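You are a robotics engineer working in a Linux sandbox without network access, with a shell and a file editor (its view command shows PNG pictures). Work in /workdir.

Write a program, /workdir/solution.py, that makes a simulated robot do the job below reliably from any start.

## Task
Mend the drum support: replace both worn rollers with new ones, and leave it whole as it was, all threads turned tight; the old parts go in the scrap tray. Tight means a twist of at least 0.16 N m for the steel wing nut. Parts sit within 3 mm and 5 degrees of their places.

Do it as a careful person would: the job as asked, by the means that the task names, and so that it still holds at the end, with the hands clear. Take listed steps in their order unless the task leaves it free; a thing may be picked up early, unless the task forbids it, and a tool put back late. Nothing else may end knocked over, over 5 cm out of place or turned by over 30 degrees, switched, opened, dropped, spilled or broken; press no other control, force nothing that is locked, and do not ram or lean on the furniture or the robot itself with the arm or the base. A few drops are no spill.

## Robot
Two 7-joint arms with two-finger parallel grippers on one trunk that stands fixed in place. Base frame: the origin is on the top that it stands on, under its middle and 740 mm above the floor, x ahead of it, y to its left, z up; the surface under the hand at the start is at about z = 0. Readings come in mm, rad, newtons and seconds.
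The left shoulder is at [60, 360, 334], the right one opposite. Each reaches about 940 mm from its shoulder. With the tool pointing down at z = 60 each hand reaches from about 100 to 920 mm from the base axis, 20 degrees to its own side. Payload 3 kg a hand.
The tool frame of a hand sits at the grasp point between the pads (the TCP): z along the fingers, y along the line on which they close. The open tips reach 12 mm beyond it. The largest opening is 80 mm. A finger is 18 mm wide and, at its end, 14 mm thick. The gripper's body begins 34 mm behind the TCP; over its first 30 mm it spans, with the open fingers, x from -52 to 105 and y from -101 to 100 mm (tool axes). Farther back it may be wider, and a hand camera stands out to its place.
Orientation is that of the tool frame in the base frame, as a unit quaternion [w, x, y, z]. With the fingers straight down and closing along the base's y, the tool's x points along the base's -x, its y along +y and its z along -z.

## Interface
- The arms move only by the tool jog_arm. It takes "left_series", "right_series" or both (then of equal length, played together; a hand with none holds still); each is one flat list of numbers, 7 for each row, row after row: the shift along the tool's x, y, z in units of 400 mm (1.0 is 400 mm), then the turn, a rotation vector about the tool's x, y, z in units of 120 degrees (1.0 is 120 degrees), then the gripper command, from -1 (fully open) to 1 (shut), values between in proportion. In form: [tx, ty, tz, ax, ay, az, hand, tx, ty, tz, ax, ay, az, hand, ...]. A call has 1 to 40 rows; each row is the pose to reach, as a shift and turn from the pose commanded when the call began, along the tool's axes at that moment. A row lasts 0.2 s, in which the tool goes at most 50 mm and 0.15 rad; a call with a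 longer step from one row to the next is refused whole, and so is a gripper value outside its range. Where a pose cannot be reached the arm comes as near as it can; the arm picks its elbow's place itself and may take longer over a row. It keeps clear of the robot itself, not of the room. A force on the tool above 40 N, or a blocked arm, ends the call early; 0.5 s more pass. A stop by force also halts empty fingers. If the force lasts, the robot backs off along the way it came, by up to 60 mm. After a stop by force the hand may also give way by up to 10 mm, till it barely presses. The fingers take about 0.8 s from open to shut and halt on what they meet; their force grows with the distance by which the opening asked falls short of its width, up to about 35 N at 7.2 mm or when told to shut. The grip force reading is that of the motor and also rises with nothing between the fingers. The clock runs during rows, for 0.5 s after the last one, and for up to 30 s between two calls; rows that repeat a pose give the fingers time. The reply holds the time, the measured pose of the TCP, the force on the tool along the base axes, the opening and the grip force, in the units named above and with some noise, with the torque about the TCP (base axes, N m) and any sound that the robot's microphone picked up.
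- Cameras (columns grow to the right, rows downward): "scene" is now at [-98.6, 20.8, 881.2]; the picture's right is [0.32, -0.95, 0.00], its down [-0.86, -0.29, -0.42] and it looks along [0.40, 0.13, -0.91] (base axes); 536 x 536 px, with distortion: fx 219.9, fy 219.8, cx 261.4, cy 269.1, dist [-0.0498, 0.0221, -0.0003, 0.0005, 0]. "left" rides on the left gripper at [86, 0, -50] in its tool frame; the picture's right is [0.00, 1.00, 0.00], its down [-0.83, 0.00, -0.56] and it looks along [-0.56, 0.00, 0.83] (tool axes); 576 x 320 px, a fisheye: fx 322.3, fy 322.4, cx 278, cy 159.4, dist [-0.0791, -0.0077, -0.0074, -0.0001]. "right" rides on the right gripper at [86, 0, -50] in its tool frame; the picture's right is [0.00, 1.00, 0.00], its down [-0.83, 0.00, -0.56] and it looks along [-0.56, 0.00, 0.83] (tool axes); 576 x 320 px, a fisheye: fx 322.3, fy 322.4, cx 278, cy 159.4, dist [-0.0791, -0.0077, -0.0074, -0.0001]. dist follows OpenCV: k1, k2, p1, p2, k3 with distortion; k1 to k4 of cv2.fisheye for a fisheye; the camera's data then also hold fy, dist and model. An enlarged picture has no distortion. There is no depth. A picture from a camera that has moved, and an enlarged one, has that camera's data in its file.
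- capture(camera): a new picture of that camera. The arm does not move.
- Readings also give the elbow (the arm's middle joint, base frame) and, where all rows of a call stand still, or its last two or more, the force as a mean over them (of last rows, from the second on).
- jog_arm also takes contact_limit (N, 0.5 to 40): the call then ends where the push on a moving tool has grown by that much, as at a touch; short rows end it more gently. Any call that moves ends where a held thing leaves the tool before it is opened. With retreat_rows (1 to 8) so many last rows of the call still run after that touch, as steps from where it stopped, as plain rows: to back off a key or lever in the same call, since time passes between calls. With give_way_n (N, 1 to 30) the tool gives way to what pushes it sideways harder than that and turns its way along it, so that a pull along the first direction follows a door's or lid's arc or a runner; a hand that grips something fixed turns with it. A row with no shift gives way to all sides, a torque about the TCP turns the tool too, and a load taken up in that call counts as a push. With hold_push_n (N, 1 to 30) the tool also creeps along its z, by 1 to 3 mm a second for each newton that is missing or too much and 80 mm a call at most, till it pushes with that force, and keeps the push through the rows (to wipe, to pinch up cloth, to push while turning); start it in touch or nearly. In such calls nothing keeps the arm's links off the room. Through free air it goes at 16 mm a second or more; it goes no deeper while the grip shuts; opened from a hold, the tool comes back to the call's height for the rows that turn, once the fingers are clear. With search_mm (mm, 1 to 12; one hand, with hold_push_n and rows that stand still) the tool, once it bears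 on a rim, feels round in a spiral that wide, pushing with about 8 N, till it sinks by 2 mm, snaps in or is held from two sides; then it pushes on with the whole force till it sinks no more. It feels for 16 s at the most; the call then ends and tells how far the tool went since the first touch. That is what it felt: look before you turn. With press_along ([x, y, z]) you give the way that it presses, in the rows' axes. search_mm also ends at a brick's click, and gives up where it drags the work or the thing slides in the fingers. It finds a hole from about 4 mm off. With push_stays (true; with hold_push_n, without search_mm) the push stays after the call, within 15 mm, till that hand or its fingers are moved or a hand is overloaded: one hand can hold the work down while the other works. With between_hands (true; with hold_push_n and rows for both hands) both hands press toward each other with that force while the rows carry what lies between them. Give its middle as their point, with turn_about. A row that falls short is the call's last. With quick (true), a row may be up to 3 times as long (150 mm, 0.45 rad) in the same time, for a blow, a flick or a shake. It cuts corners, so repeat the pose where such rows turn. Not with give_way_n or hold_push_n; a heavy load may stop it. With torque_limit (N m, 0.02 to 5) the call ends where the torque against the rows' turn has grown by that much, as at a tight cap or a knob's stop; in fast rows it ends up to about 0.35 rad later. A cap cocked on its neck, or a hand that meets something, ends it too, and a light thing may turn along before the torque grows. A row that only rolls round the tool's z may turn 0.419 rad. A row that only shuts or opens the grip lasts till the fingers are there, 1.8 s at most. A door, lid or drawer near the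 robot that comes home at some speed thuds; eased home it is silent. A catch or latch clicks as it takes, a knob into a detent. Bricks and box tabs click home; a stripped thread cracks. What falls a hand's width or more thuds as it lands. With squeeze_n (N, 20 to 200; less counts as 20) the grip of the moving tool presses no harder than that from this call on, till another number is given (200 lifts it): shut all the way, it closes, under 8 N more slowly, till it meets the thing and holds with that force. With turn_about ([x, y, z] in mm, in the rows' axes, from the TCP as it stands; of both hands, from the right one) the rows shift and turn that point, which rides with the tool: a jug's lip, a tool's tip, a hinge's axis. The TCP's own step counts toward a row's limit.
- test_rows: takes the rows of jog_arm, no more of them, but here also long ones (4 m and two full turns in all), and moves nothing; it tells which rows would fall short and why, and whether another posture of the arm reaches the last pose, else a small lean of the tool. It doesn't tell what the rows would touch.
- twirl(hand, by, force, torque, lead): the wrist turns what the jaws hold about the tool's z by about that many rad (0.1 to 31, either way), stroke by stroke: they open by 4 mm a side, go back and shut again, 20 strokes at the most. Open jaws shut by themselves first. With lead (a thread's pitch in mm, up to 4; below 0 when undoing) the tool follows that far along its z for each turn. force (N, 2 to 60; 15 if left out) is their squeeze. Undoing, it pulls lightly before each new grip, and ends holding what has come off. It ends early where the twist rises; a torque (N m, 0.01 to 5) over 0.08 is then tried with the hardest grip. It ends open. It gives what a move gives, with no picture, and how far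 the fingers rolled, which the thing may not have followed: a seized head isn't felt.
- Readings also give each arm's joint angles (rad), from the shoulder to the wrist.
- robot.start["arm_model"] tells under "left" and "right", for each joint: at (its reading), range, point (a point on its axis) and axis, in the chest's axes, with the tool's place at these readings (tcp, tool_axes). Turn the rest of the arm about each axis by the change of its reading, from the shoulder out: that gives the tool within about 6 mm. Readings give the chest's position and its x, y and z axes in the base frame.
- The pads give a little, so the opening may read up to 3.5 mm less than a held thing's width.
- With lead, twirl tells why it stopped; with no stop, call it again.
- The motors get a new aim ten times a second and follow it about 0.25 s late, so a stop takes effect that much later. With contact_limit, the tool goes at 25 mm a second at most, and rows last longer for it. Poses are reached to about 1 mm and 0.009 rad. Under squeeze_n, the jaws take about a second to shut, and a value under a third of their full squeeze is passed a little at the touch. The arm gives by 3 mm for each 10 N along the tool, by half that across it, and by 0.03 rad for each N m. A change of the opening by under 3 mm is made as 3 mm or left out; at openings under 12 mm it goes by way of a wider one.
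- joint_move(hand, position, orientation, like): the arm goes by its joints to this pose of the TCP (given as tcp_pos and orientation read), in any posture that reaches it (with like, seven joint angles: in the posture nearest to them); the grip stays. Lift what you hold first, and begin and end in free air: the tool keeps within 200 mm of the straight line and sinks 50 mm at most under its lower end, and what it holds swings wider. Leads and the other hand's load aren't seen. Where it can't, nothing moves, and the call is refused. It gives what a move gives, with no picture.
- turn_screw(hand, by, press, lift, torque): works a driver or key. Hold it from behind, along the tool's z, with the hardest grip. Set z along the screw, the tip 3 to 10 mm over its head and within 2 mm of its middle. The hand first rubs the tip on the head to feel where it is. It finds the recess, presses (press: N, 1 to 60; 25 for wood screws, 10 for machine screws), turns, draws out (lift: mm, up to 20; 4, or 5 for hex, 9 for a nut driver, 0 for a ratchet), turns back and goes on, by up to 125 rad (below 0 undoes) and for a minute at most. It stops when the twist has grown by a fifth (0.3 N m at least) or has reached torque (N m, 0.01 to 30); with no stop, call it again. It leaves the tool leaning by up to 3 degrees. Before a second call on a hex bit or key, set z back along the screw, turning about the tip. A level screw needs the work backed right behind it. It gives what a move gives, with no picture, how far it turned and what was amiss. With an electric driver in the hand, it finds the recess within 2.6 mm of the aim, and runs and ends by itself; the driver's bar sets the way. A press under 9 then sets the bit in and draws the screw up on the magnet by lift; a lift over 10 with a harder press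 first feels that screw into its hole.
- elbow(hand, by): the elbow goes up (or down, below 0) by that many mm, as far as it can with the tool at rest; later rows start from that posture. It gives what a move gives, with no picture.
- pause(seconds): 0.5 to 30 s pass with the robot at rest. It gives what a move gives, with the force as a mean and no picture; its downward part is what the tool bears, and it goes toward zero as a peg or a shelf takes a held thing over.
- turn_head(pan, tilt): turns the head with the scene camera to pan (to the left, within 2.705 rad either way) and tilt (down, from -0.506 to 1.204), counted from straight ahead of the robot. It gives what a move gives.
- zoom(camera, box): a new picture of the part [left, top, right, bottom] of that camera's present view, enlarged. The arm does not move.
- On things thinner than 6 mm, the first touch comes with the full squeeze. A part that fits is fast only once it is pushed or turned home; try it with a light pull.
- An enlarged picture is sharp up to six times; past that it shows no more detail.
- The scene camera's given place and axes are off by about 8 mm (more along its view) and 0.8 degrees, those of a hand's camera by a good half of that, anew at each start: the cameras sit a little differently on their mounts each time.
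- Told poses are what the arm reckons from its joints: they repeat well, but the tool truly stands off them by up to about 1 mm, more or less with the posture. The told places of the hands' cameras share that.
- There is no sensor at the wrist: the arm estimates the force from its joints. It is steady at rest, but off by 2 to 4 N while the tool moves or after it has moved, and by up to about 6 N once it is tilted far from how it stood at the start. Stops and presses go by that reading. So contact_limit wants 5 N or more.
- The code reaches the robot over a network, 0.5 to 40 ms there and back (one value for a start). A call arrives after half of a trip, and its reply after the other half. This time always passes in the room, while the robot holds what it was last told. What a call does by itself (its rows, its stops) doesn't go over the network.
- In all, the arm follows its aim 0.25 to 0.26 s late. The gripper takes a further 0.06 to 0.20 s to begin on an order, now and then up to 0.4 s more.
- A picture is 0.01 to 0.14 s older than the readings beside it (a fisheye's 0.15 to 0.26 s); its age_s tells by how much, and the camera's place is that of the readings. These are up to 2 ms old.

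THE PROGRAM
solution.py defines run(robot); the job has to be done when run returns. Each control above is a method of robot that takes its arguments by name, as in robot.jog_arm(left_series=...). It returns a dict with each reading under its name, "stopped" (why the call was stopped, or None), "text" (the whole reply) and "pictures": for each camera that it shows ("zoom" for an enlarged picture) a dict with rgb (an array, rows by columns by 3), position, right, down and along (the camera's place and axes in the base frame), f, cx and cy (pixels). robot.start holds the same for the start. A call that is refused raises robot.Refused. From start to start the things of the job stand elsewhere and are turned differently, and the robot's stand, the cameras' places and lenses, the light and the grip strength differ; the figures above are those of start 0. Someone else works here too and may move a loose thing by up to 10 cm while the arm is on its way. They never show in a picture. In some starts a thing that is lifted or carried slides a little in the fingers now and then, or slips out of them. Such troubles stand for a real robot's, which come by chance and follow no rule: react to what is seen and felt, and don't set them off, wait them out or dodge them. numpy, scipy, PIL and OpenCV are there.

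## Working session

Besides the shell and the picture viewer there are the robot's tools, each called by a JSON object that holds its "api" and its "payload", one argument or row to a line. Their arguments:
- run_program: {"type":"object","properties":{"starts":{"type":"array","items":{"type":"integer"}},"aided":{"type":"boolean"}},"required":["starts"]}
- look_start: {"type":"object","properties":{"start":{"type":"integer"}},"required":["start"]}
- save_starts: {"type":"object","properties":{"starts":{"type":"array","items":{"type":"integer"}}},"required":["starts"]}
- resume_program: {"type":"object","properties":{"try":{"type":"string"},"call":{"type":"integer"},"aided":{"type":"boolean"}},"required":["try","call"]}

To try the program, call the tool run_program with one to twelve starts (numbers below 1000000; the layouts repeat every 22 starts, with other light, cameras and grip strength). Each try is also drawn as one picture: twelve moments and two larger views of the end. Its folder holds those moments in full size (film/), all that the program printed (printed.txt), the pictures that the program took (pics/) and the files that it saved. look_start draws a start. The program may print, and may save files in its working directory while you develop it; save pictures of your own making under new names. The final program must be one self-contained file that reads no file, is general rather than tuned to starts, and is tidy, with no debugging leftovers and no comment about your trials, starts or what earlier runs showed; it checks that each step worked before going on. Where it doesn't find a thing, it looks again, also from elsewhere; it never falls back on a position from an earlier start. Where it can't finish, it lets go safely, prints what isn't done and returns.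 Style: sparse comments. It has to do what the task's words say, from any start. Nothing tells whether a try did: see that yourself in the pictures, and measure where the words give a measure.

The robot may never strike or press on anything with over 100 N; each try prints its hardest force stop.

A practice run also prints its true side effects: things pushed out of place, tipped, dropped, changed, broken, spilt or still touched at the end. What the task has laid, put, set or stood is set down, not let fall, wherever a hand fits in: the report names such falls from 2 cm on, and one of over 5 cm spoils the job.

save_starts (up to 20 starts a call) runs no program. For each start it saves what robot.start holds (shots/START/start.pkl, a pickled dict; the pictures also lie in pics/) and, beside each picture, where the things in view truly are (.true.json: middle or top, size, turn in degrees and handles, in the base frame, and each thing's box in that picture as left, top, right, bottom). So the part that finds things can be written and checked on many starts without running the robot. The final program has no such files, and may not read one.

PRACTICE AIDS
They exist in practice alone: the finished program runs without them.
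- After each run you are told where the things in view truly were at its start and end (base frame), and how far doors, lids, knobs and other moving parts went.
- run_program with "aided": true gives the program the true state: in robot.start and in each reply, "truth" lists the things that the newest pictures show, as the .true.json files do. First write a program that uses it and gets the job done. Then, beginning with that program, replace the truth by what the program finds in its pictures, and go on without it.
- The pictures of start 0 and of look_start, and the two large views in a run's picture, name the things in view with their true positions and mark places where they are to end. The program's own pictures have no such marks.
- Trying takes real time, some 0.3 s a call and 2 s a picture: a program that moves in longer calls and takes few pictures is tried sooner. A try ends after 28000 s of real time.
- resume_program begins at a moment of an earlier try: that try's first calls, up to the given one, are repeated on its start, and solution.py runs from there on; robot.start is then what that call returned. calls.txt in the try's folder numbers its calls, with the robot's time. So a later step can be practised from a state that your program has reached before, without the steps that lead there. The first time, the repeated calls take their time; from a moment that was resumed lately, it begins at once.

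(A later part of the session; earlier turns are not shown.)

View /tmp/m.png

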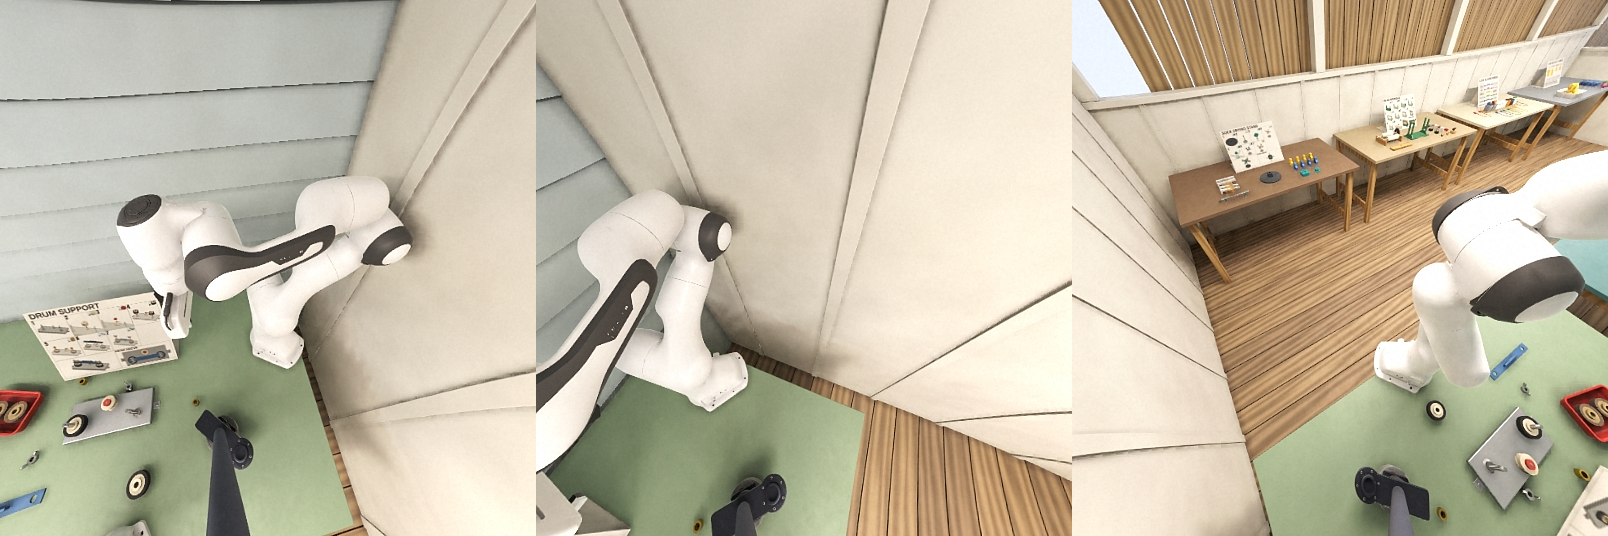

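```bash
cd /workdir; ls; wc -l src/*; cat build.sh; cat src/a_core.py
```

```text
__pycache__
build.sh
dev
dev_cam.py
mont.py
pics
runs
shots
solution.py
src
src_v1
src_v2
src_v3
src_v4
start0
tools_layouts.py
   413 src/a_core.py
   209 src/b_arms.py
   267 src/b_plan.py
   373 src/c_eyes.py
   159 src/c_tint.py
   251 src/c_view.py
   413 src/d_hands.py
   189 src/e_job.py
  2274 total
#!/bin/bash
# build.sh [extra files...] : writes solution.py
cd /workdir; cat src/a_core.py src/b_arms.py src/b_plan.py src/c_view.py src/c_tint.py src/c_eyes.py src/d_hands.py src/e_job.py "$@" > solution.py; python -m py_compile solution.py && wc -l solution.py
"""Mend the drum support: swap its two worn rollers for new ones and put it together again.

Lengths are in mm and angles in rad, in the base frame. A hand's pose is (x, y, z, yaw, lean):
the hand camera looks along yaw, and with lean the hand's body tips that way.
"""
import copy
import math
from collections import namedtuple
from contextlib import suppress
from functools import partial
from itertools import product

import cv2
import numpy as np
from scipy.optimize import least_squares
from scipy.spatial.transform import Rotation

PI = math.pi
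UP = np.array([0.0, 0.0, 1.0])
HALF_SPAN = 90.0
PLATE_TOP = 18.0
STUD_TOP = 96.7
THREAD_PITCH = 1.5
CRUISE = 135.0
FLAT = PI / 8  # between a nut's wings and the flats of its hub
LEANS = (-0.35, 0.8)  # as far as the hand can lean just above the table


class Trouble(Exception):
    """The job cannot go on."""


class Setback(Trouble):
    """A step failed in a way that another attempt may mend."""


def wrap(angle, period=2 * PI):
    return (angle + period / 2) % period - period / 2


def unit(vectors):
    return vectors / (np.linalg.norm(vectors, axis=-1, keepdims=True) + 1e-12)


def heading(yaw):
    yaw = np.asarray(yaw, float)
    return np.stack([np.cos(yaw), np.sin(yaw), np.zeros_like(yaw)], -1)


def spin(yaw):
    return np.stack([heading(yaw), heading(np.asarray(yaw) + PI / 2), np.broadcast_to(UP, heading(yaw).shape)], -1)


def rotation(vector):
    return Rotation.from_rotvec(vector).as_matrix()


def tool_axes(pose):
    pose = np.asarray(pose, float)
    ahead, side = heading(pose[..., 3]), heading(pose[..., 3] + PI / 2)
    c, s = np.cos(pose[..., 4:5]), np.sin(pose[..., 4:5])
    return np.stack([s * UP - c * ahead, side, -s * ahead - c * UP], -1)


def at_height(pose, z):
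    pose = np.array(pose, float)
    pose[..., 2] = z
    return pose


def hover(pose):
    """Where the hand waits before it goes down to the pose."""
    z = np.asarray(pose)[..., 2]
    return at_height(pose, np.where(z < CRUISE, np.maximum(CRUISE, z + 38), z))


def flat_distance(a, b):
    return np.linalg.norm(np.asarray(a)[..., :2] - np.asarray(b)[..., :2], axis=-1)


def stride(a, b, step, turn):
    return max(np.linalg.norm(b[:3] - a[:3]) / step, np.linalg.norm(b[3:] - a[3:]) / turn)


def between(a, b, step, turn):
    count = max(1, math.ceil(stride(a, b, step, turn) - 1e-6))
    return a + (b - a) * np.linspace(0, 1, count + 1)[1:, None]


def grid(*axes):
    return np.stack(np.meshgrid(*axes, indexing="ij"), -1).reshape(-1, len(axes))


def span(limit, step):
    return np.arange(-(limit // step), limit // step + 1) * float(step)


# ---------------------------------------------------------------- solids, as distance functions

def prism(centre, z0, z1, half=(0.0, 0.0), yaw=0.0, radius=0.0):
    """An upright box, grown sideways by radius."""
    c, s = math.cos(yaw), math.sin(yaw)

    def distance(points):
        x, y, z = points[..., 0] - centre[0], points[..., 1] - centre[1], points[..., 2]
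        x, y = np.abs(c * x + s * y) - half[0], np.abs(c * y - s * x) - half[1]
        return corner(corner(x, y) - radius, np.maximum(z - z1, z0 - z))
    return distance


def corner(a, b):
    return np.sqrt(np.maximum(a, 0) ** 2 + np.maximum(b, 0) ** 2) + np.minimum(np.maximum(a, b), 0)


def tube(inner, outer, z0, z1):
    def distance(points):
        r, z = np.sqrt(points[..., 0] ** 2 + points[..., 1] ** 2), points[..., 2]
        return corner(np.maximum(inner - r, r - outer), np.maximum(z0 - z, z - z1))
    return distance


def rod(a, b, radius):
    a, b = np.array(a, float), np.array(b, float)

    def distance(points):
        t = np.clip((points - a) @ (b - a) / max((b - a) @ (b - a), 1e-9), 0, 1)
        return np.linalg.norm(points - a - t[..., None] * (b - a), axis=-1) - radius
    return distance


def union(*solids):
    return lambda points: np.min([solid(points) for solid in solids], 0)


def placed(solid, place, axes=np.eye(3)):
    place, axes = np.array(place, float), np.array(axes)
    return lambda points: solid((points - place) @ axes)


def clearance(solids, points, radii=0.0):
    """The least gap between the solids and each set of points, up to 100 mm."""
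    gap = np.full(points.shape[:-2], 100.0)
    if points.size:
        low, high = points.reshape(-1, 3).min(0), points.reshape(-1, 3).max(0)
        for solid in solids:
            if solid((low + high) / 2) < np.linalg.norm(high - low) / 2 + radii + 100:
                gap = np.minimum(gap, solid(points).min(-1) - radii)
    return gap


def unblocked(solid, points, eye, steps):
    return solid(points[..., None, :] + unit(eye - points)[..., None, :] * steps[:, None]).min(-1) > -0.25


def shell(x, y, z, step):
    """Points on the surface of a box."""
    axes = [np.linspace(lo, hi, math.ceil((hi - lo) / step) + 1) for lo, hi in (x, y, z)]
    points = grid(*axes)
    return points[((points == points.min(0)) | (points == points.max(0))).any(1)]


# The boxes of the hand's body and camera in the tool's frame, each with how coarsely it may be sampled.
HAND_BOXES = [((-19, 19), (-101, 101), (-50, -34), 1), ((-26, 26), (-102, 102), (-95, -65), 2.5),
              ((-36, 36), (-105, 105), (-160, -95), 2.5), ((-52, -26), (-17, 17), (-90, -44), 1),
              ((74, 110), (-14, 14), (-88, -46), 1.5), ((30, 74), (-14, 14), (-90, -74), 2)]
HAND_BODY = union(*(prism((sum(x) / 2, 0), *z, (np.ptp(x) / 2, y[1])) for x, y, z, _ in HAND_BOXES))


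def hand_points(opening, step):
    """Points on the hand, in the tool's frame, for one opening or for each of several."""
    finger = np.vstack([shell((-9, 9), (0, 14), (-8, 12), step * 0.7),
                        shell((-10, 10), (9, 20), (-18, -18), step),
                        shell((-10, 10), (13, 27), (-34, -28), step)])
    body = [shell(x, y, z, step * coarse) for x, y, z, coarse in HAND_BOXES]
    points = np.vstack([finger, finger * (1, -1, 1), *body])
    travel = np.zeros_like(points)
    travel[:2 * len(finger), 1] = np.repeat([0.5, -0.5], len(finger))
    return points + np.multiply.outer(opening, travel)


def jaw_points(opening):
    """Points in the space that the jaws close on, in the same way."""
    points = grid([-8, 8], np.linspace(-0.5, 0.5, 17), [0, 11])
    return points * (1, 0, 1) + np.multiply.outer(opening, points * (0, 1, 0))


def hand_solid(opening):
    """What of the hand stands in its own camera's way."""
    h = opening / 2
    side = union(prism((0, h + 8), -9, 12.5, (9.5, 8)), prism((0, h + 17), -36, -9, (11, 12)),
                 prism((0, 0), -70, -33, (20, 102)))
    return lambda points: side(np.where((False, True, False), np.abs(points), points))


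def trunk_solids():
    solids = [prism((0, 0), 0, 55, radius=50), prism((20, 0), 45, 98, (52, 30)),
              prism((-70, 0), 0, 200, (65, 40)), rod((-15, 0, 90), (-100, 0, 850), 34)]
    for y in (-360, 360):
        solids += [prism((30, y), 0, 30, (105, 100)), prism((60, y), 0, 400, radius=75)]
    return solids


# ---------------------------------------------------------------- shapes

class Shape:
    """A thing in its own frame: its solid, and the edges that it shows, as points with tangents."""

    def __init__(self, solid, lines, walls=(), step=2.0):
        """lines are chains of corners; walls are upright cylinders, each (radius, z0, z1)."""
        self.solid, self.lines, self.walls = solid, lines, walls
        points, tangents = [], []
        for line in lines:
            sides = np.diff(line, axis=0)
            run = np.concatenate([[0], np.linalg.norm(sides, axis=1).cumsum()])
            count = max(1, round(run[-1] / step))
            marks = (np.arange(count) + 0.5) * run[-1] / count
            side = np.searchsorted(run, marks) - 1
            tangents.append(unit(sides)[side])
            points.append(line[side] + tangents[-1] * (marks - run[side])[:, None])
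        self.points = np.vstack(points)
        self.flanks = np.array([(radius, z, side) for radius, z0, z1 in walls for side in (-1, 1)
                                for z in np.arange(z0 + step / 2, z1, step)]).reshape(-1, 3)
        self.tangents = np.vstack([*tangents, np.tile(UP, (len(self.flanks), 1))])
        self.middle = UP * (self.points[:, 2].min() + self.points[:, 2].max()) / 2
        self.radius = np.linalg.norm(self.points - self.middle, axis=1).max()
        self.steps = np.geomspace(1, 1.5 * np.ptp(self.points[:, 2]) + 5, 12 + int(self.radius / 6))

    def core(self):
        """Points inside the outer half of the solid."""
        points = np.random.default_rng(0).uniform(self.points.min(0), self.points.max(0), (1500, 3))
        points = points[self.solid(points) < -1]
        return points[np.argsort(-np.hypot(points[:, 0], points[:, 1]))[:len(points) // 2]][::3]

    def edges(self, eyes):
        """For each place of the eye: the edge points, and which of them the shape itself does not hide."""
        radius, z, side = self.flanks.T
        away = np.maximum(np.hypot(eyes[:, :1], eyes[:, 1:2]), 1e-6)
        angles = np.arctan2(eyes[:, 1:2], eyes[:, :1]) + side * np.arccos(np.minimum(radius / away, 1))
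        points = np.concatenate([np.tile(self.points, (len(eyes), 1, 1)),
                                 heading(angles) * radius[:, None] + UP * z[:, None]], 1)
        return points, unblocked(self.solid, points, eyes[:, None], self.steps)


def rings(radii, heights):
    return [heading(np.linspace(0, 2 * PI, 61)) * radius + UP * z for radius in radii for z in heights]


def rectangles(x, y, heights, rounding=0.01):
    angles = (np.arange(4)[:, None] + np.linspace(0.001, 0.999, 5)).ravel()[np.r_[:20, 0]] * PI / 2
    line = heading(angles) * rounding + np.sign(heading(angles)) * (x - rounding, y - rounding, 0)
    return [line + UP * z for z in heights]


def nut_shape():
    profile = np.array([(9, 3.2), (14.8, 5.5), (20.5, 11), (21.4, 19), (18.4, 22),
                        (13.2, 21.1), (9.6, 11.1), (7.3, 4.4), (9, 3.2)])
    outward = unit(np.diff(profile, axis=0)[:, ::-1] * (1, -1))

    def wings(points):
        flat = np.stack([np.abs(points[..., 0]), points[..., 2]], -1)
        return corner((flat @ outward.T - (profile[1:] * outward).sum(1)).max(-1), np.abs(points[..., 1]) - 1.9)
    faces = [np.insert(profile * (x, 1), 1, y, 1) for x in (-1, 1) for y in (-1.9, 1.9)]
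    return Shape(union(tube(5.3, 11, 0, 10.3), wings), rings((5.3, 11), (0, 10.3)) + faces, [(11, 0, 10.3)])


def bar_shape():
    holes = [ring + (x, 0, 0) for ring in rings([7], (0, 5)) for x in (-HALF_SPAN, HALF_SPAN)]
    rib = [np.array([(-38.5, y, 5), (-38.5, y, 20), (38.5, y, 20), (38.5, y, 5)]) for y in (-3, 3)]
    solid = union(prism((0, 0), 0, 5, (112, 14)), prism((0, 0), 0, 20, (38.5, 3)))
    return Shape(solid, rectangles(112, 14, (0, 5)) + rectangles(38.5, 3, [5]) + holes + rib, step=3)


def roller_shape():
    solid = union(tube(21.4, 29, 5, 25), tube(6.7, 29, 9, 21), tube(6.7, 13, 0, 30))
    return Shape(solid, rings((21.4, 29), (5, 25)) + rings((6.7, 13), (0, 30)), [(29, 5, 25)], step=3)


def sleeve_shape():
    return Shape(tube(6.6, 10.5, 0, 18), rings((6.6, 10.5), (0, 18)), [(10.5, 0, 18)], step=1.5)


# grip: height of the TCP over the part's foot; seat: height of that foot on the support.
Kind = namedtuple("Kind", "name shape tint reach height grip width opening lean seat round")
NUT = Kind("wing nut", nut_shape(), "steel", 22.0, 22.0, 14.5, 19.7, 48.0, 0.0, 81.0, False)
BAR = Kind("tie bar", bar_shape(), "blue", 113.0, 20.0, 19.0, 5.8, 24.0, 0.0, 76.0, False)
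SLEEVE = Kind("sleeve", sleeve_shape(), "brass", 10.5, 18.0, 15.0, 20.3, 42.0, 0.0, 58.0, True)
WORN = Kind("worn roller", roller_shape(), "brown", 29.0, 30.0, 23.0, 57.4, 74.0, math.radians(38), 28.0, True)
NEW = WORN._replace(name="new roller", tint="black")


def upright(kind):
    return kind._replace(lean=0.0) if kind.lean else kind


def stack_shape():
    """One end of the whole support, about its post, with x pointing outward."""
    layers = [(kind.shape, UP * kind.seat - (HALF_SPAN * (kind is BAR), 0, 0)) for kind in (WORN, SLEEVE, BAR, NUT)]
    lines = [line + place for shape, place in layers for line in shape.lines] + rings([4], [STUD_TOP])
    walls = [(radius, z0 + place[2], z1 + place[2]) for shape, place in layers for radius, z0, z1 in shape.walls]
    solid = union(tube(-9, 5, 0, STUD_TOP), *(placed(shape.solid, place) for shape, place in layers))
    stack = Shape(solid, lines, walls, step=3)
    near = np.concatenate([stack.points[:, 0] > -50, np.ones(len(stack.flanks), bool)])
    stack.points, stack.tangents, stack.radius = stack.points[near[:len(stack.points)]], stack.tangents[near], 62.0
    return stack


# ---------------------------------------------------------------- things

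class Part:
    def __init__(self, kind, place, yaw=0.0, post=None):
        """place is the middle of its foot; post is where it sits on the support, if it does."""
        self.kind, self.post = kind, post
        self.lost = self.done = self.hemmed_in = False
        self.stand(place, yaw)

    def stand(self, place, yaw):
        self.place, self.axes = np.array(place, float), spin(yaw)

    def lay(self, place, axes):
        """Take that pose, or the one that looks the same and is nearer to upright and to the old yaw."""
        if self.kind.round and axes[2, 2] < 0:
            place, axes = place + axes[:, 2] * self.kind.height, axes * (1, -1, -1)
        if axes[:, 0] @ self.axes[:, 0] < 0:
            axes = axes * (-1, -1, 1)
        self.place, self.axes = np.array(place, float), axes

    @property
    def yaw(self):
        return math.atan2(self.axes[1, 0], self.axes[0, 0])

    @property
    def standing(self):
        return self.axes[2, 2] > math.cos(0.04 if self.kind is BAR else 0.12)

    @property
    def crest(self):
        """The direction that a lean of the hand can turn upright; the bar can only be levelled along its length."""
        return unit(UP - self.axes[:, 0] * self.axes[2, 0]) if self.kind is BAR else self.axes[:, 2]

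    @property
    def centre(self):
        return self.place + self.axes @ self.kind.shape.middle

    def solid(self):
        return placed(self.kind.shape.solid, self.place, self.axes)

    def points(self):
        return self.place + self.kind.shape.points @ self.axes.T


class Support:
    def __init__(self, centre, yaw):
        """The idler pulley lies to the left of yaw."""
        self.centre, self.yaw = np.array([centre[0], centre[1], 0.0]), yaw

    def post(self, index):
        """Posts are 0 and 1; 0.5 is the middle between them."""
        return self.centre + heading(self.yaw) * HALF_SPAN * (2 * index - 1)

    def tips(self):
        """Points on the axes of the posts, which are thin enough to pass between the points of the hand."""
        return np.array([self.post(i) + UP * (STUD_TOP - depth) for i in (0, 1) for depth in (4, 14, 24, 34)])

    def solids(self, posts=True):
        side = heading(self.yaw + PI / 2)
        return [prism(self.centre + 17 * side, 0, PLATE_TOP, (130, 55), self.yaw),
                prism(self.centre + 17 * side, 0, 7, (152, 12), self.yaw),
                prism(self.centre + 45 * side, 26, 48, radius=22), prism(self.centre + 45 * side, 0, 59, radius=11),
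                *(prism(self.post(i), 0, STUD_TOP, radius=5) for i in (0, 1) if posts)]


class Tray:
    FLOOR, RIM = 4.0, 35.0
    SHAPE = Shape(prism((0, 0), 0, 1), rectangles(88, 58, [RIM], 14) + rectangles(82.5, 52.5, [RIM], 9), step=4)

    def __init__(self, centre, yaw):
        self.centre, self.yaw = np.array([centre[0], centre[1], 0.0]), yaw

    def solid(self):
        outer = prism(self.centre, 0, self.RIM, (76, 46), self.yaw, 12)
        inner = prism(self.centre, -99, 999, (72, 42), self.yaw, 6)
        return lambda points: np.maximum(outer(points), -inner(points))

    def holds(self, place):
        return bool((np.abs((place - self.centre) @ spin(self.yaw)) < (70, 40, self.RIM)).all())


class Leaflet:
    WIDTH, DEPTH, HEIGHT, SLOPE = 420.0, 193.0, 265.0, math.radians(28)

    def __init__(self, foot, yaw):
        """foot is the middle of the sheet's lower edge; the sheet leans back to the left of yaw."""
        self.foot, self.yaw = np.array([foot[0], foot[1], 0.0]), yaw

    def points(self):
        sheet = on_sheet(np.linspace(-215, 215, 12), np.linspace(0, 300, 8))
        return self.foot + np.vstack([sheet, grid([-210, 210], [self.DEPTH], [0])]) @ spin(self.yaw).T

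    def solid(self, beside=()):
        """With a margin for doubt, which gives way to the parts that are seen to lie within it."""
        back = heading(self.yaw + PI / 2)
        box = prism(self.foot + back * self.DEPTH / 2, 0, self.HEIGHT, (self.WIDTH / 2, self.DEPTH / 2), self.yaw)
        front = UP * math.sin(self.SLOPE) - back * math.cos(self.SLOPE)

        def bare(points):
            return np.maximum(box(points), (points - self.foot) @ front)
        margin = max(-6, min([10, *(bare(part.points()).min() for part in beside)]))
        return lambda points: bare(points) - margin


def on_sheet(across, up):
    """Points of the leaflet's sheet, in the leaflet's frame."""
    return grid(across, up) @ [(1, 0, 0), (0, math.sin(Leaflet.SLOPE), math.cos(Leaflet.SLOPE))]
```

```bash
cd /workdir; cat src/b_arms.py
```

```text
# ---------------------------------------------------------------- arms

class Chain:
    """Kinematics of one arm, for many poses at once."""

    def __init__(self, model, chest):
        self.rest, self.limits = np.array(model["at"]), np.array(model["range"])
        self.pivots = np.array(model["point"]) + chest
        self.axes = np.array(model["axis"]) / np.linalg.norm(model["axis"], axis=1)[:, None]
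        self.tcp, self.tool = np.array(model["tcp"]) + chest, np.array(model["tool_axes"]).T
        self.shoulder = self.pivots[0]
        self.senses = np.sign(self.axes[[0, 6], 2])

    def forward(self, joints):
        turn, shift = np.tile(np.eye(3), (len(joints), 1, 1)), np.zeros((len(joints), 3))
        pivots, axes = [], []
        for i, (pivot, axis) in enumerate(zip(self.pivots, self.axes)):
            pivots.append(turn @ pivot + shift)
            axes.append(turn @ axis)
            k = np.cross(np.eye(3), axis)
            angle = (joints[:, i] - self.rest[i])[:, None, None]
            turn = turn @ (np.eye(3) + np.sin(angle) * k + (1 - np.cos(angle)) * (k @ k))
            shift = pivots[-1] - turn @ pivot
        return turn @ self.tcp + shift, turn @ self.tool, np.stack(pivots, 1), np.stack(axes, 1)

    def azimuth(self, points):
        return np.arctan2(points[..., 1] - self.shoulder[1], points[..., 0] - self.shoulder[0])

    def yaw_of(self, joints):
        return joints[[0, 6]] @ self.senses

    def joints_for(self, poses):
        """Joint angles with the elbow upright, and which of the poses they do reach."""
        goal, axes = poses[:, :3], tool_axes(poses)
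        azimuth = self.azimuth(goal - 200 * axes[..., 2])
        joints = np.tile([0.0, 0.3, 0.0, 2.2, 0.0, 0.6, 0.0], (len(poses), 1))
        joints[:, 0], joints[:, 6] = azimuth * self.senses[0], (poses[:, 3] - azimuth) * self.senses[1]
        free = [0, 1, 3, 4, 5, 6]
        for _ in range(14):
            tcp, tool, pivots, hinges = self.forward(joints)
            twist = np.cross(tool.swapaxes(1, 2), axes.swapaxes(1, 2)).sum(1) / 2
            error = np.hstack([(goal - tcp) / 300, twist])
            reached = np.abs(error).max(1) < 0.003
            if reached.all():
                break
            jacobian = np.concatenate([np.cross(hinges, tcp[:, None] - pivots) / 300, hinges], 2)[:, free]
            step = np.linalg.solve(jacobian @ jacobian.swapaxes(1, 2) + 1e-3 * np.eye(6), jacobian @ error[..., None])
            joints[:, free] += step[..., 0] / np.maximum(1, np.abs(step).max(1) / 0.5)
        return joints, reached

    def solve(self, poses):
        """For each pose, the room left in the tightest joint and the middles of balls that cover the links."""
        joints, reached = self.joints_for(poses)
        room = np.minimum(joints - self.limits[:, 0], self.limits[:, 1] - joints)
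        room[:, 3] = np.minimum(2 * room[:, 3], joints[:, 3] - 0.85)
        return np.where(reached, room.min(1), -1.0), self.balls(joints)

    def balls(self, joints):
        tcp, tool, pivots, hinges = self.forward(joints)
        forearm = pivots[:, 3, None] + (pivots[:, 4] - pivots[:, 3])[:, None] * np.linspace(0, 1, 7)[:, None]
        across = 68 * hinges[:, 5, None]
        neck = tcp[:, None] - tool[:, None, :, 2] * np.array([150, 195, 235])[:, None]
        return np.concatenate([forearm, forearm[:, 4:] + across, forearm[:, 4:] - across, neck], 1)


class Arm:
    def __init__(self, robot, name):
        self.robot, self.name = robot, name
        self.chain = Chain(robot.start["arm_model"][name], np.array(robot.start["chest position"]))
        self.load, self.load_place, self.load_axes = None, np.zeros(3), np.eye(3)
        self.support, self.parked = None, False  # the support is where this arm's own camera found it
        self.read(robot.start)
        self.resync()
        self.opening = self.width

    def read(self, reply):
        w, x, y, z = reply[self.name + "_orientation"]
        self.tcp = np.array(reply[self.name + "_tcp_pos"], float)
        self.axes = Rotation.from_quat([x, y, z, w]).as_matrix()
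        self.joints = np.array(reply[self.name + "_joint angles"], float)
        self.width = reply[self.name + "_gripper_width"]
        self.stopped = reply.get("stopped")

    def resync(self):
        """Take the measured pose for the commanded one, as the robot does after a stop."""
        near = self.chain.yaw_of(self.joints)
        yaw = near + wrap(math.atan2(self.axes[1, 1], self.axes[0, 1]) - PI / 2 - near)
        self.pose = np.array([*self.tcp, yaw, math.asin(self.axes[2, 0])])
        self.aim, self.aim_axes = self.tcp.copy(), self.axes.copy()

    @property
    def tilt(self):
        """A sideways tilt, which only a stop can leave and no pose expresses."""
        return abs(self.aim_axes[2, 1])

    def trim(self):
        """In free air, draw the reckoned command toward the readings."""
        error, twist = self.tcp - self.aim, Rotation.from_matrix(self.axes @ self.aim_axes.T).as_rotvec()
        if np.linalg.norm(error) > 1.8 or np.linalg.norm(twist) > 0.025:
            return self.resync()
        self.aim, self.aim_axes = self.aim + 0.3 * error, rotation(0.25 * twist) @ self.aim_axes

    def series(self, poses, openings):
        shifts = (poses[:, :3] - self.aim) @ self.aim_axes / 400
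        turns = Rotation.from_matrix(self.aim_axes.T @ tool_axes(poses)).as_rotvec()
        for before, turn in zip(turns, turns[1:]):
            if np.linalg.norm(turn - before) > PI:
                turn *= 1 - 2 * PI / np.linalg.norm(turn)
        grips = np.clip(1 - np.broadcast_to(openings, len(poses)) / 40, -1, 1)
        rows = np.column_stack([shifts, turns / (2 * PI / 3), grips])
        lead = np.linspace(rows[0] * (np.arange(7) == 6), rows[0], 2 + int(self.tilt / 0.04))[1:-1]
        return {self.name + "_series": np.vstack([lead, rows]).ravel().tolist()}

    def play(self, poses, openings, **options):
        """One jog through the poses. True if it ran to its end."""
        poses = np.array(poses, float)
        self.opening = float(np.ravel(openings)[-1])
        try:
            reply = self.robot.jog_arm(**self.series(poses, openings), **options)
        except self.robot.Refused as refusal:
            self.resync()
            raise Setback(f"the {self.name} arm refused a move: {refusal}") from None
        self.read(reply)
        if "out of reach" in reply["text"]:
            self.resync()
            raise Setback(f"the {self.name} arm fell short of a pose")
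        if self.stopped and "on the row's line" in self.stopped:
            way = poses[-1, :3] - self.aim
            self.aim = self.aim + way * ((self.tcp - self.aim) @ way) / max(way @ way, 1e-9)
            self.pose = np.array([*self.aim, *poses[-1, 3:]])
            self.aim_axes = tool_axes(self.pose)
        elif self.stopped or "hold_push_n" in options:
            self.resync()
        else:
            self.pose, self.aim, self.aim_axes = poses[-1], poses[-1, :3].copy(), tool_axes(poses[-1])
        if self.load and self.opening == 0 and self.width < 2.5:
            part, self.load = self.load, None
            part.place, part.post, part.lost = self.tcp * (1, 1, 0), None, True
            raise Setback(f"the {part.kind.name} slipped out of the {self.name} hand")
        if self.load and "left the tool" in (self.stopped or ""):
            raise Setback(f"the {self.load.kind.name} is slipping out of the {self.name} hand")
        return not self.stopped

    def move(self, *goals, opening=None, step=35.0, turn=0.12, rest=0, **options):
        """Go through the goals on straight lines. True if nothing stopped the hand."""
        stops = [self.pose, *(np.array(goal, float) for goal in goals)]
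        if self.tilt > 0.025 and not self.play([self.pose], self.opening):
            return False
        rows = np.vstack([between(a, b, step, turn) for a, b in zip(stops, stops[1:])] + [stops[-1]] * rest)
        while len(rows):
            wide = np.linalg.norm(rows[:40, 3:] - self.pose[3:], axis=1) > 3.0
            count = wide.argmax() if wide.any() else len(wide)
            if not self.play(rows[:count], self.opening if opening is None else opening, **options):
                return False
            rows = rows[count:]
        return True

    def cruise(self, goals, opening):
        """Go through the goals in free air, leg by leg, since the elbow drifts sideways on a long way."""
        stops = [self.pose, *goals]
        for leg in np.vstack([between(a, b, 350, 2.2) for a, b in zip(stops, stops[1:])]):
            if not self.move(leg, opening=opening, rest=2):
                raise Setback(f"the {self.name} arm was stopped on its way: {self.stopped}")
            self.raise_elbow()
        self.trim()

    def grip(self, opening):
        self.move(self.pose, opening=opening)

    def attach(self, part):
        self.load = part
        self.load_place, self.load_axes = (part.place - self.aim) @ self.aim_axes, self.aim_axes.T @ part.axes

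    def carried(self, pose):
        """The place and axes of the load with the hand at that pose."""
        axes = tool_axes(pose)
        return pose[:3] + axes @ self.load_place, axes @ self.load_axes

    def load_points(self):
        """In the tool's frame."""
        return self.load_place + self.load.kind.shape.points @ self.load_axes.T

    def feel_down(self, z, step=2.0, limit=5.0):
        """Lower the hand to z. True if it touched something on the way."""
        return not self.move(at_height(self.pose, z), step=step, contact_limit=limit)

    def in_reach(self, goals):
        stops = [self.pose, *goals]
        rows = np.vstack([between(a, b, 150, 1.0) for a, b in zip(stops, stops[1:])])[:40]
        try:
            text = self.robot.test_rows(**self.series(rows, self.opening))["text"]
        except self.robot.Refused:
            return True
        return "fall short" not in text

    def raise_elbow(self):
        if abs(self.joints[2]) > 0.3:
            try:
                self.read(self.robot.elbow(hand=self.name, by=200))
            except self.robot.Refused:
                return
            self.trim()

    def solids(self):
        tcp, tool, pivots, _ = (value[0] for value in self.chain.forward(self.joints[None]))
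        return [rod(pivots[0], pivots[0], 135), rod(pivots[0], pivots[3], 80), rod(pivots[3], pivots[4], 70),
                rod(tcp - 200 * tool[:, 2], tcp - 70 * tool[:, 2], 110)]
```

```bash
cd /workdir; cat src/b_plan.py
```

```text
# ---------------------------------------------------------------- planning

class OutOfReach(Setback):
    """This arm has no clear way to the pose."""


class Room:
    """What is known of the table, and the ways for the arms among the things on it."""

    def __init__(self, arms):
        self.arms = arms
        self.support = self.tray = self.leaflet = None
        self.parts, self.trunk = [], trunk_solids()
        self.ground = np.zeros((0, 4))  # x, y, bare radius, distance from the table's edge
        self.snags = {arm: [] for arm in arms}  # poses that the hand did not get to
        self.random = np.random.default_rng(0)

    def other(self, arm):
        return self.arms[1 - self.arms.index(arm)]

    def off_shoulders(self, points):
        return np.min([flat_distance(points, arm.chain.shoulder) for arm in self.arms], 0)

    def mounted(self):
        return [part for part in self.parts if part.post is not None]

    def resting(self, ignore=()):
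        """The parts that are at a known place."""
        loads = [arm.load for arm in self.arms]
        return [part for part in self.parts if not (part.lost or part in ignore or part in loads)]

    def solids(self, ignore=(), posts=True):
        solids = self.support.solids(posts) + [thing.solid() for thing in (*self.resting(ignore), self.tray) if thing]
        return solids + [self.leaflet.solid(self.resting())] if self.leaflet else solids

    def move_tray(self, tray):
        for part in self.parts:
            if self.tray.holds(part.centre):
                part.place = tray.centre + spin(wrap(tray.yaw - self.tray.yaw, PI)) @ (part.place - self.tray.centre)
        self.tray = tray

    def check(self, arm, poses, body, solids):
        """Joint room and least gap for each pose."""
        room, balls = arm.chain.solve(poses)
        gap = np.full(len(poses), -99.0)
        live = room > 0
        if live.any():
            tcp, axes, balls = poses[live, None, :3], tool_axes(poses[live]), balls[live]
            points = tcp + (body[live] if body.ndim == 3 else body) @ axes.swapaxes(1, 2)
            tips = (self.support.tips() - tcp) @ axes
            gap[live] = np.min([clearance(solids + self.trunk, points), clearance([HAND_BODY], tips, 5),
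                                clearance(solids, balls, 68), clearance(self.trunk, balls, 15)], 0)
        return room, gap

    def rank(self, arm, poses, opening, ignore=(), bonus=0.0, need=1.5):
        """The poses that the hand can come down to, best first. Their rows may have further columns."""
        solids = self.solids(ignore)
        room, gap = self.check(arm, poses, hand_points(opening, 9), solids)
        for snag in self.snags[arm]:
            near = (np.abs(poses[:, :5] - snag) < (10, 10, 10, 0.35, 0.2)).all(1)
            gap[near] = np.minimum(gap[near], 5) - 2
        score = np.broadcast_to(bonus, len(poses)) - 1.5 * np.abs(poses[:, 3] - arm.pose[3])
        keep = (room > 0.06) & (gap > need)
        poses, room, gap, score = poses[keep], room[keep], gap[keep], score[keep]
        if not len(poses):
            return poses
        room_above, gap_above = self.check(arm, hover(poses), hand_points(np.max(opening), 25), solids)
        room = np.minimum(room, room_above)
        score = score + 3 * np.minimum(gap, 8) + 0.5 * np.minimum(gap, 30) + 0.3 * np.minimum(gap_above, 40)
        order = np.argsort(-score - 40 * np.minimum(room, 0.4))
        return poses[order][((room > 0.06) & (gap_above > 8))[order]]

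    def jaws_clear(self, poses, opening, ignore):
        """In which of the poses the jaws would close on nothing but the ignored parts and the posts."""
        points = poses[:, None, :3] + jaw_points(opening) @ tool_axes(poses).swapaxes(1, 2)
        return clearance(self.solids(ignore, posts=False), points) > -1

    def way_clear(self, arm, body, stops, ignore=(), need=-2.0):
        """Whether points that ride with the tool get through the stops, and the hand can go up from the last one.

        An overlap that the points start with does not count.
        """
        poses = np.vstack([stops[0], *(between(a, b, 6, 0.1) for a, b in zip(stops, stops[1:]))])
        points = poses[:, None, :3] + body @ tool_axes(poses).swapaxes(1, 2)
        gaps = np.array([clearance([solid], points) for solid in self.solids(ignore)])
        if (gaps[:, 1:] - np.minimum(gaps[:, :1], 0)).min() <= need:
            return False
        return arm.chain.solve(np.array([*stops[1:], hover(stops[-1])]))[0].min() > 0.05

    def rise(self, arm):
        """Take the hand up from among the things, after a side step if the arm cannot go straight up."""
        if arm.pose[2] >= CRUISE - 3:
            return
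        start, body = arm.pose, hand_points(arm.opening, 12)
        if not arm.in_reach([hover(start)]):
            for via in start + side_steps(20, 40, 60, 90):
                if self.way_clear(arm, body, [start, via, hover(via)]) and arm.in_reach([via, hover(via)]):
                    arm.move(via, step=5, contact_limit=10)
                    break
        arm.move(hover(arm.pose), step=10)

    def routes(self, arm, goal):
        """Clear ways from where the hand is to the goal, short ones first."""
        body = hand_points(arm.opening, 30)
        if arm.load:
            body = np.vstack([body, arm.load_points()])
        start, ends, partner = arm.pose, np.array([arm.pose, goal]), union(*self.other(arm).solids())
        # The robot itself keeps the arms apart, so a way need only be about as far from the other as its ends are.
        slack = max(0, 45 - self.check(arm, ends, body, [partner])[1].min())
        check = partial(self.check, arm, body=body, solids=[*self.solids(), lambda points: partner(points) + slack])
        room, gap = check(ends)
        gap[room <= 0] = 10

        def clear(*goals):
            stops = [start, *goals]
            poses = np.vstack([between(a, b, 25, 0.2) for a, b in zip(stops, stops[1:])])
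            rooms, gaps = check(poses)
            need = (gap - 3 + 0.1 * np.linalg.norm(poses[:, None, :3] - ends[:, :3], axis=2)).min(1)
            tight = ~((rooms > 0.02) & (gaps > np.minimum(need, 25)))
            return not tight[0 if room[0] > 0.02 else min(3, len(poses) - 1):].any()

        if clear(goal):
            yield [goal]
        for spread in (0.5, 1.0, 2.0):
            vias = start + (goal - start) * self.random.random((150, 5))
            vias += self.random.normal(size=(150, 5)) * (110, 110, 70, 0.3, 0) * spread
            vias[:, 2] = np.clip(vias[:, 2], min(start[2], goal[2]), 560)
            rooms, gaps = check(vias)
            vias = vias[(rooms > 0.15) & (gaps > 35)]
            for via in sorted(vias, key=lambda via: stride(start, via, 1, 0.01) + stride(via, goal, 1, 0.01))[:25]:
                if clear(via, goal):
                    yield [via, goal]
        for z in (330, 420):
            high = [at_height(start, max(z, start[2])), at_height(goal, max(z, goal[2])), goal]
            if clear(*high):
                yield high

    def travel(self, arm, poses, opening=None):
        """Bring the hand over the first of the poses that the robot can reach, and return that pose."""
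        self.rise(arm)
        arm.raise_elbow()
        tried = []
        for pose in poses:
            if len(tried) == 8:
                break
            if any(stride(pose, other, 15, 0.3) < 1 for other in tried):
                continue
            tried.append(pose)
            for _, goals in zip(range(2), self.routes(arm, hover(pose))):
                if arm.in_reach([*goals, pose]):
                    arm.parked = False
                    arm.cruise(goals, opening)
                    return np.array(pose)
        raise OutOfReach(f"the {arm.name} arm finds no way to its next place")

    def park(self, arm):
        """Lift the hand out of the other's way and out of the head's sight."""
        if arm.parked:
            return
        spots = self.ground[np.abs(flat_distance(self.ground, arm.chain.shoulder) - 385) < 25]
        partner = self.other(arm).chain.shoulder
        apart = np.minimum(flat_distance(spots, self.support.centre), flat_distance(spots, partner))
        azimuth = arm.chain.azimuth(spots)
        order = np.argsort(-apart - 6 * np.minimum(spots[:, 3], 170) + 900 * np.maximum(np.abs(azimuth) - 1, 0))
        poses = np.column_stack([spots[:, :2], np.full(len(spots), 500), azimuth, np.zeros(len(spots))])
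        self.travel(arm, poses[order])
        arm.parked = True

    def engage(self, arm):
        self.park(self.other(arm))

    def bare_spots(self, outline, arms):
        """Places on the table that these arms reach and where the outline has room, best first."""
        ground = self.ground
        spots = ground[(ground[:, 2] > 30) & (ground[:, 3] > 90) & (self.off_shoulders(ground) > 260)]
        strain = {arm: np.abs(flat_distance(spots, arm.chain.shoulder) - 550) - 175 for arm in self.arms}
        worst = np.max([strain[arm] for arm in arms], 0)
        shared = np.max(list(strain.values()), 0)[worst < 80] < 0
        places, worst = spots[worst < 80, :3] * (1, 1, 0), worst[worst < 80]
        outlines = places[:, None] + outline
        space = clearance(self.solids() + self.trunk, outlines)
        if self.leaflet:
            space = np.minimum(space, clearance([self.leaflet.solid()], outlines) - 40)
        away = flat_distance(places, self.support.centre)
        score = 5 * np.minimum(space, 60) - away - 80 * shared - 6 * np.maximum(worst, 0)
        chosen = []
        for i in np.argsort(-score):
            if space[i] > 18 and len(chosen) < 50 and all(flat_distance(places[i], place) > 30 for place in chosen):
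                under = ground[flat_distance(outlines[i, :, None], ground).argmin(1)]
                if under[:, 2].min() > 0 and under[:, 3].min() > 45:
                    chosen.append(places[i])
        return chosen


def side_steps(*lengths, count=8):
    """Level shifts of a pose, all round."""
    return np.pad(np.vstack([ring(length, 0, count) for length in lengths]), ((0, 0), (0, 2)))


def stances(place, kind, yaws=None):
    """Poses of the hand in which it holds a standing part of that kind with its foot at place."""
    yaws = np.arange(-5.0, 5.0, PI / 24) if yaws is None else np.array(yaws, float)
    points = place + UP * kind.grip + heading(yaws) * 3 * kind.lean
    return np.column_stack([points, yaws, np.full(len(yaws), kind.lean)])


def footing(pose, kind):
    """The place that a stance belongs to."""
    return pose[:3] - UP * kind.grip - heading(pose[3]) * 3 * pose[4]


def outlooks(point, height, ahead, leeway):
    """Poses in which the hand's camera sees the point, best from so far ahead; and how far each is off that."""
    yaw, back, side = grid(np.arange(-5.0, 5.0, PI / 8), np.arange(0, leeway, 25), span(leeway, 30)).T
    places = at_height(point, height) - heading(yaw) * (ahead + back)[:, None] - heading(yaw + PI / 2) * side[:, None]
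    return np.column_stack([places, yaw, 0 * yaw]), np.hypot(back, side)


def turns_of(yaws, period):
    """The yaws that equal one of those but for the period."""
    yaws = np.add.outer(wrap(np.array(yaws), period), period * np.arange(-3, 4)).ravel()
    return yaws[np.abs(yaws) < 5.2]


def righting(part, yaw, lean):
    """The lean that brings a held part nearest to upright, and the tilt that is then left."""
    turn = np.arctan2(-heading(yaw) @ part.crest, part.crest[2])
    if part.kind.round:
        turn = min(turn, turn - np.sign(turn) * PI, key=lambda turn: abs(lean + turn - np.clip(lean + turn, *LEANS)))
    elif part.kind is NUT and abs(turn) > 1.85:
        turn -= np.sign(turn) * PI / 2  # too far for one go: first onto the side of its hub
    end = np.clip(lean + turn, *LEANS)
    return end, abs(lean + turn - end)


def rough_grips(part):
    """Ways to take a part however it lies: rows of pose, opening and merit."""
    kind, axis, points = part.kind, part.crest, part.points()
    if kind is BAR:
        anchors = grid([0, -25, 25], [0], [15 if part.axes[2, 2] > 0.3 else 8])
        yaws = np.array([part.yaw])
    else:
        anchors = grid([0], [0], [6, 15] if kind is NUT else [kind.height / 2, kind.height - 2.5][:1 + part.standing])
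        yaws = (part.yaw + FLAT if part.standing else math.atan2(axis[1], axis[0])) + np.arange(12) * PI / 12
    sweep = grid([-7, 0, 7], span(44, 1), [-4, 2, 9])
    solid, floor, rows = part.solid(), max(points[:, 2].min(), 0), []
    for yaw, lean in grid(wrap(np.concatenate([yaws, yaws + PI])), [LEANS[0], 0, 0.3, 0.6, LEANS[1]]):
        axes = tool_axes([0, 0, 0, yaw, lean])
        side = axes[:, 1]
        skew = abs(axis @ side)
        merit = -40 * righting(part, yaw, lean)[1] - 150 * min(skew, 0.3) - 200 * skew * (1 - skew) - 4 * abs(lean)
        if kind is NUT:
            merit -= 20 * max(abs(math.sin(2 * math.acos(min(abs(part.axes[:, 0] @ side), 1)))) - 0.7, 0)
        for anchor, depth, aside in product(anchors, (4, 8), [0] if kind is BAR else [0, -5, 5]):
            tcp = part.place + part.axes @ anchor - depth * axes[:, 2] + aside * heading(yaw)
            tcp[2] = max(tcp[2], floor + 2 + 12 * math.cos(lean) + 9 * abs(math.sin(lean)))
            inside = sweep[solid(tcp + sweep @ axes.T) < 0.3, 1]
            if len(inside) > 8:
                width = np.ptp(inside) + 1
                short = 0 if kind is BAR else np.ptp(points @ side) - width
                middle = tcp + side * (inside.min() + inside.max()) / 2
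                worth = merit - 2 * min(short, 8) - 2 * depth - 3 * abs(aside) - 0.1 * abs(anchor[0]) - 0.5 * anchor[2]
                rows += [(*middle, each, lean, min(width + spare, 80), worth)
                         for spare in (18, 8) for each in turns_of([yaw], 2 * PI)]
    return np.array(rows).reshape(-1, 7)
```

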